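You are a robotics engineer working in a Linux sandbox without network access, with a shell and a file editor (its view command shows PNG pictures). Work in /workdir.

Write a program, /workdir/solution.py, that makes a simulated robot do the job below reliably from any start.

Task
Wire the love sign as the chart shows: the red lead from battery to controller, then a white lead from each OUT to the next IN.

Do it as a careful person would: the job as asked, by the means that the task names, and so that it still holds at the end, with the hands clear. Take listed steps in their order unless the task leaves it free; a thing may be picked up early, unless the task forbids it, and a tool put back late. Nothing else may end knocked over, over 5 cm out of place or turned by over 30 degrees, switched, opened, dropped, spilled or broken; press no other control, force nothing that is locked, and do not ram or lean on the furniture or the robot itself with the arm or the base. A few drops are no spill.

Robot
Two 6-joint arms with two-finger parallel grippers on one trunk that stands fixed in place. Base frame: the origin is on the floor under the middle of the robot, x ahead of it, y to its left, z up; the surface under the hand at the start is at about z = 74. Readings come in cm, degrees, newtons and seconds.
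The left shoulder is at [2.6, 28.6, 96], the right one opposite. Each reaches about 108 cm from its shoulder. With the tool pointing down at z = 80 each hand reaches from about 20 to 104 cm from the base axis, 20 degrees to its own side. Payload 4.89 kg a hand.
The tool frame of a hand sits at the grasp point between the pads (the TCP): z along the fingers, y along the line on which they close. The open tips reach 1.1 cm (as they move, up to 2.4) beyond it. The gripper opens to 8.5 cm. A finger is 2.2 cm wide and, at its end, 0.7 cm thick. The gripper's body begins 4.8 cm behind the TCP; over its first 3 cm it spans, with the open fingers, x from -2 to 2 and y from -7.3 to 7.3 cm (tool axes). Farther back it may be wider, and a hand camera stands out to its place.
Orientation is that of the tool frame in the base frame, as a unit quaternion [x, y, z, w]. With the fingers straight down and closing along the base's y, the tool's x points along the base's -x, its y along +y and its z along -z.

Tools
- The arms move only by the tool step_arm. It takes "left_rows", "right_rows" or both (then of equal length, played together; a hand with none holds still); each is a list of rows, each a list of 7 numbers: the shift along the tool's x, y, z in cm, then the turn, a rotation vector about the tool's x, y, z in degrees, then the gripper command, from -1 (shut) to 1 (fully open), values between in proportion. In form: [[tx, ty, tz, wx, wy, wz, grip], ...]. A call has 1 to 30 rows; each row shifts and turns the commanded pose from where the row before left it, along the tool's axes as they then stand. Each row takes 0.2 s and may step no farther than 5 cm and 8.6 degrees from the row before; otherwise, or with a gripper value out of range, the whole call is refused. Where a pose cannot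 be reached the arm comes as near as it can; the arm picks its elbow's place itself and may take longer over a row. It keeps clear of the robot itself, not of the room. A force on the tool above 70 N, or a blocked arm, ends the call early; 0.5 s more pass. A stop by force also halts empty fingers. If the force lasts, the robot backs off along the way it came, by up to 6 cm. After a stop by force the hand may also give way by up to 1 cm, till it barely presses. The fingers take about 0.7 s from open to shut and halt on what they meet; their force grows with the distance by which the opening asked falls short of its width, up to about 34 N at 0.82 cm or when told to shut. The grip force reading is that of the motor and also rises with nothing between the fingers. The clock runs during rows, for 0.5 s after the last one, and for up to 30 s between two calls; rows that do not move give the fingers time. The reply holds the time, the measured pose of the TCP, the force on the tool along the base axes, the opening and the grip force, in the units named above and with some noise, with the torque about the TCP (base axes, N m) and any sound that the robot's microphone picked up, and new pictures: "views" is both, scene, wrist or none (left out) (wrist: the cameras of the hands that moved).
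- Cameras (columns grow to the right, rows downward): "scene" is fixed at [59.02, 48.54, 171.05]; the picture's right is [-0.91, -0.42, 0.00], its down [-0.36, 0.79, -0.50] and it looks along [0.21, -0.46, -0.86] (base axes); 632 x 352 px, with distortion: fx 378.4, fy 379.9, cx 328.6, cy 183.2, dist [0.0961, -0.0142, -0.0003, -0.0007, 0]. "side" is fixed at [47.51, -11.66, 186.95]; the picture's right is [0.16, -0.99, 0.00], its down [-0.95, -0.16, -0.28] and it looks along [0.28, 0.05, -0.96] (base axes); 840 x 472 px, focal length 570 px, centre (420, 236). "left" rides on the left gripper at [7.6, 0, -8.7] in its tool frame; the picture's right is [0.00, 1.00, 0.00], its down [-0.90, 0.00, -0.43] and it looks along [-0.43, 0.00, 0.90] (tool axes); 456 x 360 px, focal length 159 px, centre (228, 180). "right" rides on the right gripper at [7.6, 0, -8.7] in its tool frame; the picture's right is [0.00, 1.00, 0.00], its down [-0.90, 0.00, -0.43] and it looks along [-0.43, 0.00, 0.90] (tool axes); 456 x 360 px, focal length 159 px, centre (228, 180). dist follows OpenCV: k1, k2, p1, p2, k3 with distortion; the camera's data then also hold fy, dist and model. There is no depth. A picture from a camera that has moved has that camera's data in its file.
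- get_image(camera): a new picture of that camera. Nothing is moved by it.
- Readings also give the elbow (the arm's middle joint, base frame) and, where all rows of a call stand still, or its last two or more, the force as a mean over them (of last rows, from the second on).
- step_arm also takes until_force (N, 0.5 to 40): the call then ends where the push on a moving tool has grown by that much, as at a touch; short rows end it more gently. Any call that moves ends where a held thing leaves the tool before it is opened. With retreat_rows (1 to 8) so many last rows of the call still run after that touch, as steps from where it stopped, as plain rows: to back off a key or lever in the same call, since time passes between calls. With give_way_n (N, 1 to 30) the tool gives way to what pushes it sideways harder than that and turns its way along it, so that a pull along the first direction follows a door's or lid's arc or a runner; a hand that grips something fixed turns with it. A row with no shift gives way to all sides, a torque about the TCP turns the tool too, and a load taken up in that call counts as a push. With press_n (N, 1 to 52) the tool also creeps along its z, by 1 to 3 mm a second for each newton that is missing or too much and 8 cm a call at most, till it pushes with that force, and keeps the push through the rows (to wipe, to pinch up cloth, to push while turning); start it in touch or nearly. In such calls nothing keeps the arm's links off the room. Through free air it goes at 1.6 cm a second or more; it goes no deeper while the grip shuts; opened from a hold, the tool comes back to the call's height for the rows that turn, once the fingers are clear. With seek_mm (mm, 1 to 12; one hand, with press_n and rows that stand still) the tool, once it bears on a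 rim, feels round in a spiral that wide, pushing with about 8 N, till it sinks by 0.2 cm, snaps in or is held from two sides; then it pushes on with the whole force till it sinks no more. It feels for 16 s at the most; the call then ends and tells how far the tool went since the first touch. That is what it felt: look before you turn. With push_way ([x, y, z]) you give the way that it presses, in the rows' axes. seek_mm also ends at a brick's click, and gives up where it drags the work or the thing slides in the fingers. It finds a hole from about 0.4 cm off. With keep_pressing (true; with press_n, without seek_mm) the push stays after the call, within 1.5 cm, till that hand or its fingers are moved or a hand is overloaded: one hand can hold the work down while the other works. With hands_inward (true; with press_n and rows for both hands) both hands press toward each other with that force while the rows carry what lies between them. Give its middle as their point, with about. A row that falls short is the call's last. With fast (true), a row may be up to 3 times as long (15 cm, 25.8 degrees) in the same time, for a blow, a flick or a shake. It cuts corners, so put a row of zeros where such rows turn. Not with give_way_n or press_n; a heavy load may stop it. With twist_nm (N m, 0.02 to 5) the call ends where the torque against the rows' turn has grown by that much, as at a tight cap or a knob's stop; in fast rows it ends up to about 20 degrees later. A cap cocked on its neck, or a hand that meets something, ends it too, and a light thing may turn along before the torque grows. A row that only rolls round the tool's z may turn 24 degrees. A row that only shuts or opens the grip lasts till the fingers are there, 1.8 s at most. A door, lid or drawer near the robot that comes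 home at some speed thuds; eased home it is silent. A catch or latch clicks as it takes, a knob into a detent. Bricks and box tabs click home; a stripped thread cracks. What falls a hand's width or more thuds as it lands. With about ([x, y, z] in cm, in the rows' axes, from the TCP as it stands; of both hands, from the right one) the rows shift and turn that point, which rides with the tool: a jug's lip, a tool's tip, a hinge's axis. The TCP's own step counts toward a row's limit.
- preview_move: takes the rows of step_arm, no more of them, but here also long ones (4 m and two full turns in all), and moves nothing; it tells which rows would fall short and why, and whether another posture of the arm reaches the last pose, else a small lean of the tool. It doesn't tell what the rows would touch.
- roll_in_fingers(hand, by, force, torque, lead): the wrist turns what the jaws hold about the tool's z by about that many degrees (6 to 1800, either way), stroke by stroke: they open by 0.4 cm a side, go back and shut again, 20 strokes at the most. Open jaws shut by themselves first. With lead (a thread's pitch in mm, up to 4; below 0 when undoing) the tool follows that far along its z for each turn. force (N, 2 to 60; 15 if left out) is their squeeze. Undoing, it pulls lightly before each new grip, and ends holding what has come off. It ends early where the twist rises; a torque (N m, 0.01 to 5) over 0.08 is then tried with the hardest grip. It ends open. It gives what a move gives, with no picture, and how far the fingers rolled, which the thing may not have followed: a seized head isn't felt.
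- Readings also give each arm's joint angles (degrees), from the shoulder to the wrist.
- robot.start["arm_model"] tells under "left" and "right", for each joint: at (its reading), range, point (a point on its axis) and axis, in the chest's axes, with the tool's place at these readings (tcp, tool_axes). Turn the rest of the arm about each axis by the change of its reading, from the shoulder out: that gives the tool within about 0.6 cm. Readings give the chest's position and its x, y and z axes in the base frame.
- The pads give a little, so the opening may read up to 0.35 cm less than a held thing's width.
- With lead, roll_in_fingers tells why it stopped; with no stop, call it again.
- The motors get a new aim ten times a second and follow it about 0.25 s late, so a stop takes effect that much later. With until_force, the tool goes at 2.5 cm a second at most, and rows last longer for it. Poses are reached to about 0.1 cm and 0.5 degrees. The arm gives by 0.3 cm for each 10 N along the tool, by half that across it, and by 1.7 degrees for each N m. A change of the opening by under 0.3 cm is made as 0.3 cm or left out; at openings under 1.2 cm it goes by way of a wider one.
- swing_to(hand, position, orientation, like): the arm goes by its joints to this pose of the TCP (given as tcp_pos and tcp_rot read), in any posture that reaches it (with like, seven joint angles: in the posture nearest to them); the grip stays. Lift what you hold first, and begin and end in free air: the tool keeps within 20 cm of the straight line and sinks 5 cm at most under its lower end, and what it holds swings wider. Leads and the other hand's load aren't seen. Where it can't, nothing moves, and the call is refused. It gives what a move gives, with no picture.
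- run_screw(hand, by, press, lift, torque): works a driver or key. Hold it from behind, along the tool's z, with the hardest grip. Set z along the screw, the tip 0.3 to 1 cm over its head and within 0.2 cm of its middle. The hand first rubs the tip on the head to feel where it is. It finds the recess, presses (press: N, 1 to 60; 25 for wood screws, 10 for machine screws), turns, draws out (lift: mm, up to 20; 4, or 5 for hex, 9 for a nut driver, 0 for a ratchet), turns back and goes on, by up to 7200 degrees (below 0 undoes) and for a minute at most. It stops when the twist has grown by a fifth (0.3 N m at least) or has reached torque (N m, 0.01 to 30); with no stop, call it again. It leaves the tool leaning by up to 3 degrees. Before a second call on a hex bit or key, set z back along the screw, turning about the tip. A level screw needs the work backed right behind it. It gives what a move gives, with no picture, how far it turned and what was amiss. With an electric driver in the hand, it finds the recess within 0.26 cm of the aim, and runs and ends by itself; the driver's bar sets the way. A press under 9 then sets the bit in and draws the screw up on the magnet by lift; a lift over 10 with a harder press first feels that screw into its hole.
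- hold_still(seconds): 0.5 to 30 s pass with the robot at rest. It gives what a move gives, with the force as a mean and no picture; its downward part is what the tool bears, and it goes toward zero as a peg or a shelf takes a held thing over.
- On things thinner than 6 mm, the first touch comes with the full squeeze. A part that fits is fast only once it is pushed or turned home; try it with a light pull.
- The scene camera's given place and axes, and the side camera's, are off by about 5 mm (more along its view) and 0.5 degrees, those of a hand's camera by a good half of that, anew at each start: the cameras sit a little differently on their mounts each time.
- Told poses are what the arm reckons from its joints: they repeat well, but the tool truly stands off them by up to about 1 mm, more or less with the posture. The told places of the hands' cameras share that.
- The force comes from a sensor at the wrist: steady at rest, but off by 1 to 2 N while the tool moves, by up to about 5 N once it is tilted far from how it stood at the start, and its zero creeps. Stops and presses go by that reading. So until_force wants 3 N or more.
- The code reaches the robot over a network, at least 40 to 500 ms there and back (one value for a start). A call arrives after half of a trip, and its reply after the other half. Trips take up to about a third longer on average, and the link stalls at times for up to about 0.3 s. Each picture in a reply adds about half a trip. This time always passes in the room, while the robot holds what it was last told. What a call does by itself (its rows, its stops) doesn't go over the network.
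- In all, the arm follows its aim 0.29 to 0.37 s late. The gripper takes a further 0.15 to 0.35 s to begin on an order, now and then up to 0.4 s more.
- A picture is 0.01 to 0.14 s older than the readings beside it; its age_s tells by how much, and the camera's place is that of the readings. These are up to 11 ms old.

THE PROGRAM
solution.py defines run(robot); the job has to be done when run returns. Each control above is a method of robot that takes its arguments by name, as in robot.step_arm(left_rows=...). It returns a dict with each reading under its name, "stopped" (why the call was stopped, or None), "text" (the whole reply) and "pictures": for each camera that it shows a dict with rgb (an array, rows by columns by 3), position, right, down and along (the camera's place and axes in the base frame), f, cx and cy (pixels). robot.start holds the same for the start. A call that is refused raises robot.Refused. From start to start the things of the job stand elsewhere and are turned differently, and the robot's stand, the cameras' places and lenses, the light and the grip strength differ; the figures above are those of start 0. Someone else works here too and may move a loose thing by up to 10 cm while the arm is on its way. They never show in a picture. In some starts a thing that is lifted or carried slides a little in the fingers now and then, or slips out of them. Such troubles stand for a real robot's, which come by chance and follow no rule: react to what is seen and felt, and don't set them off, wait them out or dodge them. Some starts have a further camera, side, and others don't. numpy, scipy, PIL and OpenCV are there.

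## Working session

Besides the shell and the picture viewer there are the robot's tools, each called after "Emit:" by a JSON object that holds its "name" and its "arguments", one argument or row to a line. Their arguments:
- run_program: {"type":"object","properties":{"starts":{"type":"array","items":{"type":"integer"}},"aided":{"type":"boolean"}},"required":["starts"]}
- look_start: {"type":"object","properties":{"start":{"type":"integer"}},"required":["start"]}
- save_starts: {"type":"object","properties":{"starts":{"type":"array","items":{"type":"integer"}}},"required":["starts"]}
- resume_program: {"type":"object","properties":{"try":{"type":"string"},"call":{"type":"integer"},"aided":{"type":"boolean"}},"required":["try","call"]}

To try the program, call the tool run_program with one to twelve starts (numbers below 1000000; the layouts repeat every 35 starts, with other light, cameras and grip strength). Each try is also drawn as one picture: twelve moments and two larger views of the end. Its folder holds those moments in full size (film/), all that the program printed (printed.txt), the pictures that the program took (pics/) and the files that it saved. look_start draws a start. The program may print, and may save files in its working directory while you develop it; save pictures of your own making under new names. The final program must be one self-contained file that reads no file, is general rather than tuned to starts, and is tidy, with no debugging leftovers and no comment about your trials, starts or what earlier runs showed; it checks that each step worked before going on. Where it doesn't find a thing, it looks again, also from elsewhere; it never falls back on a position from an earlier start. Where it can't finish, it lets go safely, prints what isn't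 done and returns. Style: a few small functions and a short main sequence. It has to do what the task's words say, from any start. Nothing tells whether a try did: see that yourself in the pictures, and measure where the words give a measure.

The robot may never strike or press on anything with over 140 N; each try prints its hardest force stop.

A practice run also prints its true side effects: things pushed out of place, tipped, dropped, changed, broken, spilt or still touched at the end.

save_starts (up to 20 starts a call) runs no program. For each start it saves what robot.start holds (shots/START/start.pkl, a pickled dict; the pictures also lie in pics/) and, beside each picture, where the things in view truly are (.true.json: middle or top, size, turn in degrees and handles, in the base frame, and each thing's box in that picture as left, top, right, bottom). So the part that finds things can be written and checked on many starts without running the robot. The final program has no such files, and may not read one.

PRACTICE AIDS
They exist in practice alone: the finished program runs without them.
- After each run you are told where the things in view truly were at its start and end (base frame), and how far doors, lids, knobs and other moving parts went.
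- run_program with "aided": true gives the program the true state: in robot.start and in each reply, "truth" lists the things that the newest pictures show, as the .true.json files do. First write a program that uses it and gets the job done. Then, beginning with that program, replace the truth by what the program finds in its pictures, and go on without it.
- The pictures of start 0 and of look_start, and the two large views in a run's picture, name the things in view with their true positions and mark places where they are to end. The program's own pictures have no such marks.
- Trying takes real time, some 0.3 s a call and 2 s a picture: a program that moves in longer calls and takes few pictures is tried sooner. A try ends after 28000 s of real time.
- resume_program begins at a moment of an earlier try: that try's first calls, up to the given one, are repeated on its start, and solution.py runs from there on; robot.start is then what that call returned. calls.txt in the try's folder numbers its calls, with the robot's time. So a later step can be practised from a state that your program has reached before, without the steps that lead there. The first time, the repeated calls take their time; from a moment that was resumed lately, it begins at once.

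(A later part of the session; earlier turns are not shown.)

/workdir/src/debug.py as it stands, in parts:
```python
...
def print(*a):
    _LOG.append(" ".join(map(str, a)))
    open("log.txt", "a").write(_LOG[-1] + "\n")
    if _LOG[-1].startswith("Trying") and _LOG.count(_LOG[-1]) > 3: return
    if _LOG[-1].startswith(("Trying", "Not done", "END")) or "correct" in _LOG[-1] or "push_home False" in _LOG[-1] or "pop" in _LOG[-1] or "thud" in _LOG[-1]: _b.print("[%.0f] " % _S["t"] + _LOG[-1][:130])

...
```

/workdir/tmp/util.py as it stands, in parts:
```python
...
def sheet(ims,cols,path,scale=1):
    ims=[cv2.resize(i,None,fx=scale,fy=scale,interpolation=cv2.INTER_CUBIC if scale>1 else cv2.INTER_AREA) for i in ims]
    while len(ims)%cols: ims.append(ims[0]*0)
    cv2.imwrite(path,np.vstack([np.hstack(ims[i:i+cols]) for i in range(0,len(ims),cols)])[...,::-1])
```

View /workdir/runs/029_start2117/film.png

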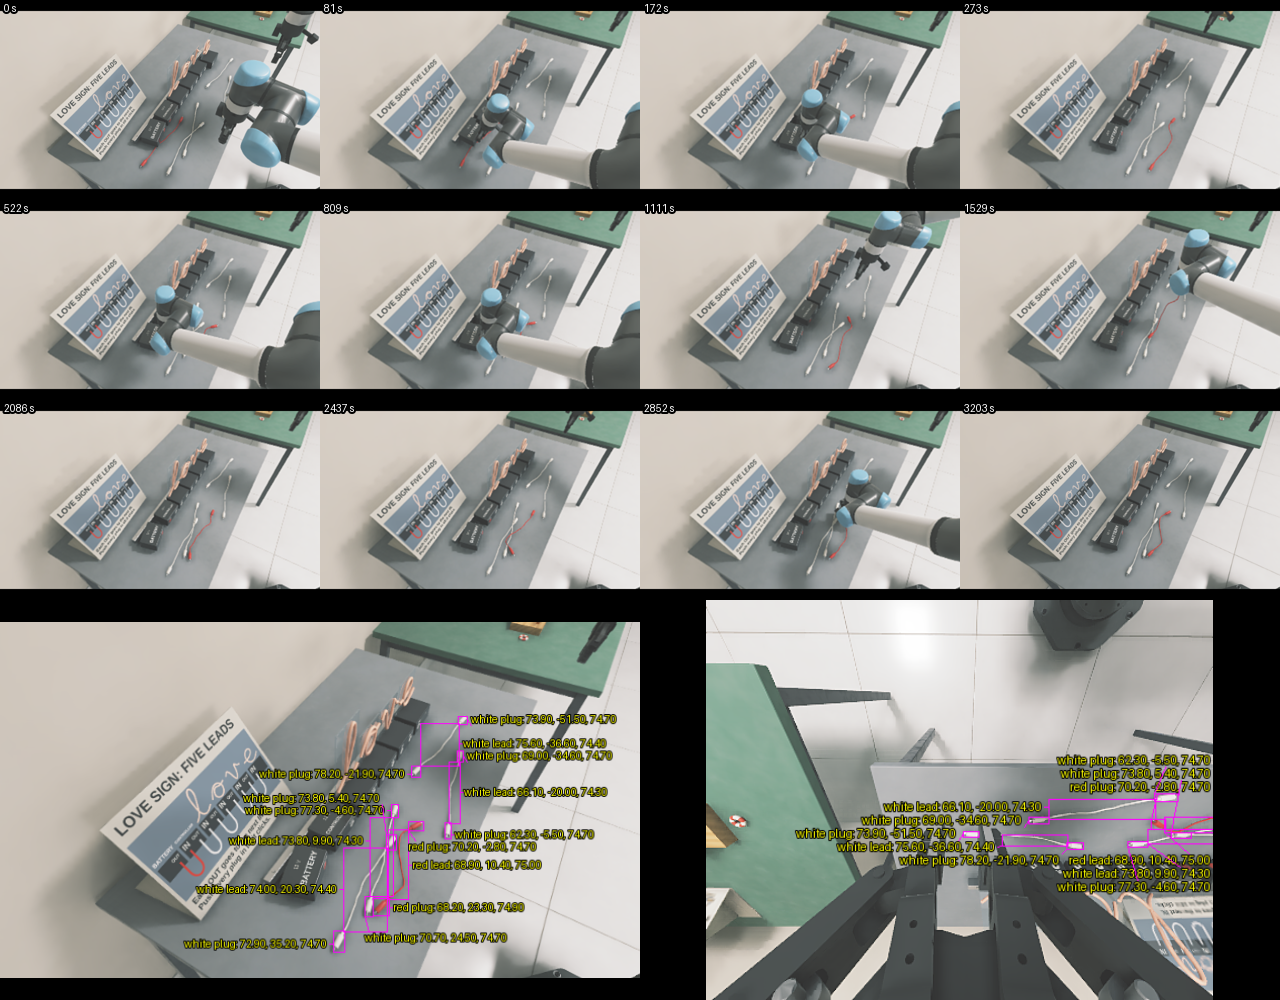

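View /workdir/runs/029_start6667/film.png

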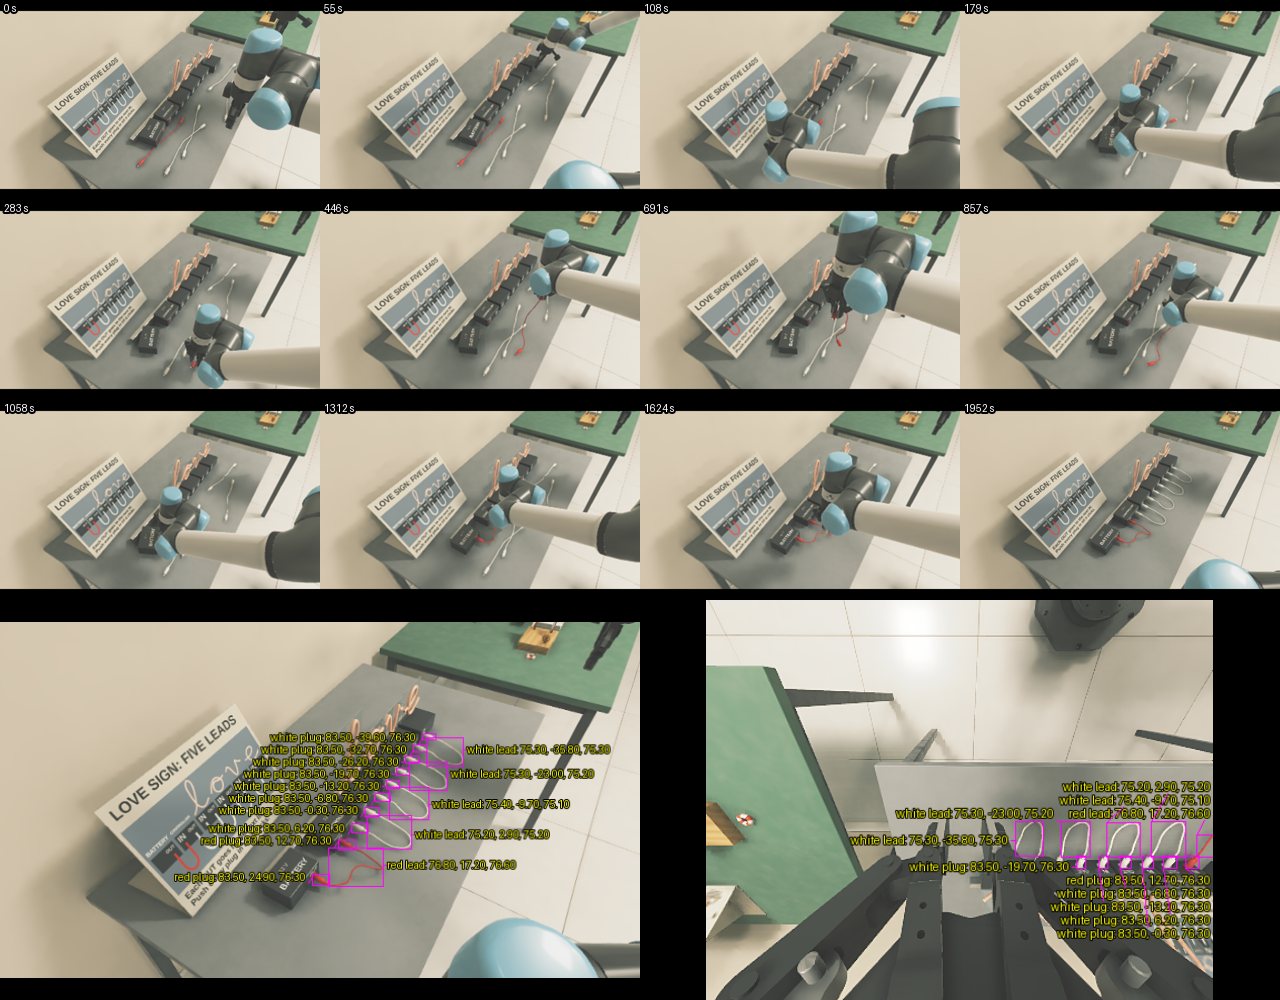

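```bash
cd /workdir; cat src/debug.py; ls runs/029_start2117 runs/029_start2117/pics | head -40; ls runs | grep -E "start(17|52|87)$"
```

```text
# ================================================================ DEV ONLY
import functools, time as _time
np.set_printoptions(precision=2, suppress=True, linewidth=200)
_S = {"t": 0.0, "n": 0, "calls": 0}
def _short(v):
    if isinstance(v, Hand): return v.side
    if isinstance(v, Plug): return "plug(%.2f,%.2f,%.0f,s%.2f)" % (*v.point[:2], v.yaw, v.score)
    if isinstance(v, (Row, Cell, Map, Lead)): return ""
    if isinstance(v, Hold): return "hold(%s %.2f,%.2f,%.0f back %.1f roll %.0f)" % (v.hand.side, *v.point[:2], v.yaw, v.back, v.roll)
    if isinstance(v, (float, np.floating)): return "%.2f" % v
    if isinstance(v, np.ndarray): return str(v) if v.size < 8 else "."
    return str(v)[:60]
def _wrap(name):
    f = globals()[name]
    @functools.wraps(f)
    def g(*a, **k):
        print("[%.0f c%d] %s" % (_S["t"], _S["calls"], name), *[_short(v) for v in a])
        r = f(*a, **k)
        if r is not None and not isinstance(r, (list, Map)): print("     ->", name, _short(r))
        return r
    globals()[name] = g
for _n in "find_row back_box take lay push_home plug_first plug_second hoist correct advance".split():
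    if _n in globals(): _wrap(_n)
_cal = calibrate
def calibrate(*a):
    r = _cal(*a); print("calibrate", r); return r
_send = Hand.send
def _send2(self, rows, **o):
    _send(self, rows, **o); r = self.reply; _S["t"] = r["time"]
    if o or r["stopped"] or r.get("heard") or len(rows) == 1:
        print("     send", self.side, self.point, "F", self.read("contact_force"), "w", self.read("grip_width"), ("touch" if "changed by" in (r["stopped"] or "") else (r["stopped"] or "")[:90]), r.get("heard") or "")
Hand.send = _send2
_move = Hand.move
def _move2(self, points, *a, **k):
    ok = _move(self, points, *a, **k)
    e = self.point - np.atleast_2d(points)[-1]
    if ok and np.linalg.norm(e) > 0.5: print("     SHORT", self.side, np.atleast_2d(points)[-1], e, self.read("joint angles"))
    return ok
Hand.move = _move2
_trace, _plugs = Map.follow, Map.plugs
def _draw(M):
    im = np.stack([np.maximum(*M.layers.values()), M.layers[False], M.layers[False]], -1); im = (np.clip(im, 0, 1) * 200).astype(np.uint8).copy()
    px = lambda p: tuple(np.round((p - M.corner)[1::-1] / PIXEL).astype(int).tolist())
    for p in M._P: cv2.arrowedLine(im, px(p.point), px(p.point + 4 * heading(p.yaw)), (0, 255, 0), 1, tipLength=.3)
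    for path, end in M._T: cv2.polylines(im, [np.array([px(q) for q in path])], False, (0, 160, 255) if end else (255, 255, 0), 1)
    cv2.imwrite(M._name, im[::-1, ::-1, ::-1])
def _plugs2(self, red, *a):
    r = _plugs(self, red, *a); _S["n"] += 1
    self._P, self._T, self._name = r, [], "map%02d.png" % _S["n"]
    print("     map%02d" % _S["n"], *[_short(p)[4:] for p in r if p.point[0] < self.corner[0] + 35.7]); _draw(self)
    return r
def _trace2(self, *a):
    r = _trace(self, *a)
    if hasattr(self, "_T"): self._T.append(r[:2]); _draw(self)
    return r
Map.plugs, Map.follow = _plugs2, _trace2
class _Count:
    def __init__(self, robot): self._r = robot
    def __getattr__(self, n):
        v = getattr(self._r, n)
        if n in ("step_arm", "get_image", "hold_still"): _S["calls"] += 1
        return v
_run = run
def run(robot):
    t = _time.time(); _run(_Count(robot)); print("END sim %.0f s real %.0f s calls %d" % (_S["t"], _time.time() - t, _S["calls"]))

_fs = find_socket
def find_socket(hand, row, index, *a):
    c = _S["calls"]; r = _fs(hand, row, index, *a); print("     socket", index, row.sockets[index], r, "looks", (_S["calls"] - c) // 2); return r
import builtins as _b
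_LOG = []
def print(*a):
    _LOG.append(" ".join(map(str, a)))
    open("log.txt", "a").write(_LOG[-1] + "\n")
    if _LOG[-1].startswith("Trying") and _LOG.count(_LOG[-1]) > 3: return
    if _LOG[-1].startswith(("Trying", "Not done", "END")) or "correct" in _LOG[-1] or "push_home False" in _LOG[-1] or "pop" in _LOG[-1] or "thud" in _LOG[-1]: _b.print("[%.0f] " % _S["t"] + _LOG[-1][:130])

_pis = plug_in_socket
def plug_in_socket(cell, camera, index):
    r = _pis(cell, camera, index); print("     in", index, _short(r) if r else cell.row.sockets[index]); return r
_pc = place_costs
def place_costs(cell, index, lead, places):
    r = _pc(cell, index, lead, places); print("     costs", _short(lead.plug), r.round().astype(int)); return r

_pi = push_in
def push_in(hand, row):
    if "truth" in hand.robot.start:
        r = hand.robot.get_image(camera=hand.side)
        print("     TRUE", hand.side, [(np.round(np.array(t["centre"]) - hand.point, 2).tolist(), t["centre"][2], t["centre"][1], t.get("tilt")) for t in r.get("truth", []) if "plug" in t["name"] and gap(np.array(t["centre"]), hand.point) < 2])
    _pi(hand, row)
runs/029_start2117:
calls.txt
film
film.png
pics
printed.txt
solution.py

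runs/029_start2117/pics:
000_left.json
000_left.png
000_right.json
000_right.png
000_scene.json
000_scene.png
000_side.json
000_side.png
005_left.json
005_left.png
007_left.json
007_left.png
010_left.json
010_left.png
012_left.json
012_left.png
015_left.json
015_left.png
017_left.json
017_left.png
019_left.json
019_left.png
025_right.json
025_right.png
027_right.json
027_right.png
030_right.json
030_right.png
032_right.json
032_right.png
035_right.json
007_start17
012_start17
016_start17
024_start52
026_start87
```

```bash
cd /workdir && head -c 1500 runs/029_start2117/calls.txt; echo; sed -n 40,130p runs/029_start2117/calls.txt | cut -c1-220; ls runs/029_start2117/pics | grep png | head -60; ls runs/029_start2117/film; cat tmp/util.py
```

```text
1 1.2 s step_arm
2 4.1 s step_arm
3 6.6 s step_arm
4 6.9 s get_image
5 8.9 s step_arm
6 9.3 s get_image
7 12.2 s step_arm
8 12.5 s get_image
9 16.8 s step_arm
10 17.1 s get_image
11 19.9 s step_arm
12 20.3 s get_image
13 22.1 s step_arm
14 22.5 s get_image
15 24.5 s step_arm
16 24.9 s get_image
17 27.0 s step_arm
18 29.9 s step_arm
19 33.4 s step_arm
20 33.7 s get_image
21 35.9 s step_arm
22 36.2 s get_image
23 39.1 s step_arm
24 39.4 s get_image
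25 43.7 s step_arm
26 44.0 s get_image
27 46.9 s step_arm
28 47.2 s get_image
29 49.1 s step_arm
30 49.4 s get_image
31 51.5 s step_arm
32 51.8 s get_image
33 55.5 s step_arm
34 60.8 s step_arm
35 63.1 s step_arm
36 64.9 s step_arm
37 67.0 s step_arm
38 67.3 s get_image
39 69.0 s step_arm
40 71.9 s step_arm
41 76.0 s step_arm
42 81.3 s step_arm
43 83.0 s step_arm
44 84.7 s step_arm
45 85.1 s get_image
46 87.4 s step_arm
47 87.7 s get_image
48 90.8 s step_arm
49 91.1 s get_image
50 93.5 s step_arm
51 93.9 s get_image
52 95.3 s step_arm
53 99.0 s step_arm
54 102.8 s step_arm
55 103.1 s get_image
56 105.6 s step_arm
57 105.9 s get_image
58 108.4 s step_arm
59 108.7 s get_image
60 111.0 s step_arm
61 113.4 s step_arm
62 117.2 s step_arm
63 117.5 s get_image
64 119.6 s step_arm
65 122.9 s step_arm
66 124.4 s step_arm
67 125.9 s step_arm
68 128.4 s step_arm
69 135.3 s step_arm
70 142.3 s step_arm
71 143.6 s step_arm
72 148.7 s step_arm
73 151.5 s hold_still
74 157.8 s step_arm
75 160.5 s step_arm
76 160.9 s get_image
77 163.2 s step_arm
78
40 71.9 s step_arm
41 76.0 s step_arm
42 81.3 s step_arm
43 83.0 s step_arm
44 84.7 s step_arm
45 85.1 s get_image
46 87.4 s step_arm
47 87.7 s get_image
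48 90.8 s step_arm
49 91.1 s get_image
50 93.5 s step_arm
51 93.9 s get_image
52 95.3 s step_arm
53 99.0 s step_arm
54 102.8 s step_arm
55 103.1 s get_image
56 105.6 s step_arm
57 105.9 s get_image
58 108.4 s step_arm
59 108.7 s get_image
60 111.0 s step_arm
61 113.4 s step_arm
62 117.2 s step_arm
63 117.5 s get_image
64 119.6 s step_arm
65 122.9 s step_arm
66 124.4 s step_arm
67 125.9 s step_arm
68 128.4 s step_arm
69 135.3 s step_arm
70 142.3 s step_arm
71 143.6 s step_arm
72 148.7 s step_arm
73 151.5 s hold_still
74 157.8 s step_arm
75 160.5 s step_arm
76 160.9 s get_image
77 163.2 s step_arm
78 164.5 s step_arm
79 165.8 s step_arm
80 171.9 s step_arm
81 173.8 s step_arm
82 175.7 s step_arm
83 177.6 s step_arm
84 179.6 s step_arm
85 181.1 s step_arm
86 182.4 s step_arm
87 188.5 s step_arm
88 190.4 s step_arm
89 192.3 s step_arm
90 194.3 s step_arm
91 196.2 s step_arm
92 197.7 s step_arm
93 199.0 s step_arm
94 206.2 s step_arm
95 208.1 s step_arm
96 210.0 s step_arm
97 211.9 s step_arm
98 213.8 s step_arm
99 216.8 s step_arm
100 218.5 s step_arm
101 225.4 s step_arm
102 230.8 s step_arm
103 234.3 s step_arm
104 237.1 s hold_still
105 244.0 s step_arm
106 245.3 s step_arm
107 246.8 s step_arm
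108 248.4 s step_arm
109 252.1 s step_arm
110 252.4 s get_image
111 255.4 s step_arm
112 255.8 s get_image
113 258.2 s step_arm
114 258.6 s get_image
115 260.0 s step_arm
116 263.6 s step_arm
117 267.3 s step_arm
118 267.7 s get_image
119 270.2 s step_arm
120 270.5 s get_image
121 273.0 s step_arm
122 273.3 s get_image
123 275.8 s step_arm
124 278.1 s step_arm
125 281.7 s step_arm
126 282.0 s get_image
127 284.0 s step_arm
128 287.1 s step_arm
129 288.4 s step_arm
130 289.9 s step_arm
000_left.png
000_right.png
000_scene.png
000_side.png
005_left.png
007_left.png
010_left.png
012_left.png
015_left.png
017_left.png
019_left.png
025_right.png
027_right.png
030_right.png
032_right.png
035_right.png
037_right.png
039_right.png
048_right.png
057_left.png
060_left.png
062_left.png
065_left.png
070_right.png
073_right.png
075_right.png
080_left.png
099_left.png
1000_left.png
1002_left.png
1006_right.png
1008_right.png
1010_right.png
1014_left.png
1028_left.png
1062_left.png
1064_left.png
1066_left.png
1070_right.png
1072_right.png
1074_right.png
1079_left.png
1092_left.png
1105_left.png
1107_left.png
1109_left.png
1113_right.png
1115_right.png
1117_right.png
1121_left.png
1135_left.png
1169_left.png
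1171_left.png
1173_left.png
1177_right.png
1179_right.png
1181_right.png
1200_left.png
1202_left.png
1204_left.png
00_0s.png
01_81s.png
02_172s.png
03_273s.png
04_522s.png
05_809s.png
06_1111s.png
07_1529s.png
08_2086s.png
09_2437s.png
10_2852s.png
11_3203s.png
import json, glob, os, re, sys, numpy as np, cv2
sys.path.insert(0,'/workdir/src')
def load(run, side=None):
    out=[]
    for f in sorted(glob.glob(run+'/pics/*.png')):
        n=os.path.basename(f)[:-4]
        if n.startswith('000') or not n.endswith(('left','right')): continue
        if side and not n.endswith(side): continue
        d=json.load(open(f[:-4]+'.json')); d['rgb']=cv2.imread(f)[...,::-1].copy(); d['name']=n; d['side']=n.split('_')[1]
        out.append(d)
    return out
def truth(start):
    th={}
    for f in glob.glob(f'/workdir/shots/{start}/pics/*.true.json'):
        for t in json.load(open(f))['things']: th[(t['name'],tuple(t['centre']))]=t
    return list(th.values())
def sheet(ims,cols,path,scale=1):
    ims=[cv2.resize(i,None,fx=scale,fy=scale,interpolation=cv2.INTER_CUBIC if scale>1 else cv2.INTER_AREA) for i in ims]
    while len(ims)%cols: ims.append(ims[0]*0)
    cv2.imwrite(path,np.vstack([np.hstack(ims[i:i+cols]) for i in range(0,len(ims),cols)])[...,::-1])
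```

```bash
cd /workdir && sed -n 1,70p runs/026_start87/log.txt | cut -c1-200
```

```text
[0 c0] find_row 
calibrate (array([-0.11,  0.2 , -0.08,  0.15,  0.11,  0.25]), np.float64(76.16276582309688))
calibrate (array([ 0.09, -0.07,  0.21,  0.05,  0.06, -0.04]), np.float64(76.23318905403545))
     -> find_row True
[47 c32] back_box  9
     send right [ 82.54 -43.1   76.95] F [-0.8 -0.4 -0.1] w 7.04 touch 
     send right [ 84.04 -43.03  77.14] F [-10.2  -0.5   3.3] w 7.07  
     socket 9 [ 85.03 -39.71  76.23] True looks 1
     -> back_box True
[61 c38] back_box  0
     send left [84.11 22.35 76.89] F [-9.1  1.8  0.6] w 7.04  
     socket 0 [85.13 19.84 76.23] True looks 1
     -> back_box True
[78 c45] advance  0
     in 0 [85.15 19.72 76.23]
     in 1 [84.83 12.58 76.23]
[80 c47] plug_first  0
     map01 (80.91,9.07,-96,s0.78)
     costs plug(80.91,9.07,-96,s0.78) [ 71  67  48  75 146  37 223]
     costs plug(85.18,38.17,92,s0.65) [ 71  67  48  75 146  37 223]
[99 c59] take  hold(left 85.19,37.83,92 back 0.0 roll 0) True
     send left [85.14 37.96 74.66] F [0.2 0.4 0.7] w 2.41 touch 
     send left [85.19 37.97 74.76] F [0.1 0.2 0.2] w 1.39  
     -> take 0.02
     costs plug(85.18,38.17,92,s0.65) [ 71  67  48  75 146  37 223]
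[116 c67] lay left  [79.65 19.72 79.23] 56.95
[116 c67] hoist left 
     send left [ 76.01  37.77 108.25] F [-0.2 -0.3 -0.9] w 1.39  
[147 c74] push_home left  0 0.02
     socket 0 [84.09 20.58 76.23] True looks 1
     send left [82.98 20.46 76.35] F [-3.3 -0.4  0.4] w 1.39 touch snap
     send left [83.07 20.51 76.36] F [-0.5  0.6 -0.3] w 2.45  
     -> push_home True
     -> advance False
[162 c82] advance  0
     in 0 plug(83.31,20.23,1,s0.79)
     in 1 [84.82 12.58 76.23]
     map02 (66.85,-2.13,-116,s0.86)
[165 c84] plug_second  1 
[165 c84] take  hold(left 67.00,-1.81,-116 back 0.0 roll 0) True
     send left [67.11 -1.51 74.65] F [0.2 0.2 1.2] w 2.45 touch 
     send left [67.15 -1.51 74.77] F [-0.2  0.4  0. ] w 1.36  
     -> take 0.03
[180 c91] push_home left  1 0.03
     socket 1 [84.77 12.64 76.23] True looks 1
     send left [83.07 12.7  76.39] F [-1.7  1.1 -0.8] w 1.36 touch snap
     send left [83.07 12.7  76.4 ] F [-0.4  0.4 -0.3] w 2.45  
     -> push_home True
     -> advance False
[196 c99] advance  0
     in 0 plug(83.29,20.25,1,s0.79)
     in 1 plug(83.32,12.50,1,s0.82)
     map03
     -> advance True
[198 c101] advance  2
     in 2 [84.99  6.14 76.23]
     in 3 [84.91 -0.29 76.23]
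[208 c105] plug_first  2
     map04 (78.14,-22.03,82,s0.92) (73.90,-51.48,-98,s0.92) (77.04,-4.48,-73,s0.92) (72.48,35.73,82,s0.91) (68.99,6.00,-86,s0.90) (68.80,-34.76,-77,s0.89) (62.14,-5.58,100,s0.88) (70.22,24.02,94,s0.76
     costs plug(78.14,-22.03,82,s0.92) [30 12 60  8 13 75 24]
     costs plug(73.90,-51.48,-98,s0.92) [30 12 60  8 13 75 24]
     costs plug(77.04,-4.48,-73,s0.92) [30 12 60  8 18 75 49]
     costs plug(72.48,35.73,82,s0.91) [30 12 60  8 21 75 58]
     costs plug(68.99,6.00,-86,s0.90) [30 12 60  8 21 75 58]
     costs plug(68.80,-34.76,-77,s0.89) [ 0  3  5  8 21 13 58]
     costs plug(62.14,-5.58,100,s0.88) [ 0  3  5  8 21 13 58]
     costs plug(70.22,24.02,94,s0.76) [30 12 60  8 18 75 49]
[228 c117] take  hold(left 72.43,35.38,82 back 0.0 roll 0) False
     send left [72.51 35.38 74.66] F [0.6 0.4 0.3] w 2.45 touch 
     send left [72.52 35.4  74.72] F [0.3 0.  0.1] w 1.36  
```

```bash
cd /workdir && python3 - <<'E'
import sys,glob,re,cv2,numpy as np
sys.path.insert(0,'tmp')
from util import sheet
fs=[f for f in glob.glob('runs/029_start2117/pics/*_left.png')]
fs.sort(key=lambda f:int(re.findall(r'(\d+)_left',f)[0]))
print([f.split('/')[-1] for f in fs[:24]])
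sel=[f for f in fs if 5<=int(re.findall(r'(\d+)_left',f)[0])<=170]
sel=[sel[0]]+sel[7:]
ims=[]
for f in sel[:12]:
    im=cv2.imread(f)[...,::-1].copy(); cv2.putText(im,f.split('/')[-1],(5,350),0,.6,(255,255,0),2); ims.append(im)
sheet(ims,4,'tmp/v1.png')
E
```

```text
['000_left.png', '005_left.png', '007_left.png', '010_left.png', '012_left.png', '015_left.png', '017_left.png', '019_left.png', '057_left.png', '060_left.png', '062_left.png', '065_left.png', '080_left.png', '099_left.png', '140_left.png', '142_left.png', '145_left.png', '158_left.png', '174_left.png', '212_left.png', '214_left.png', '216_left.png', '229_left.png', '244_left.png']
```

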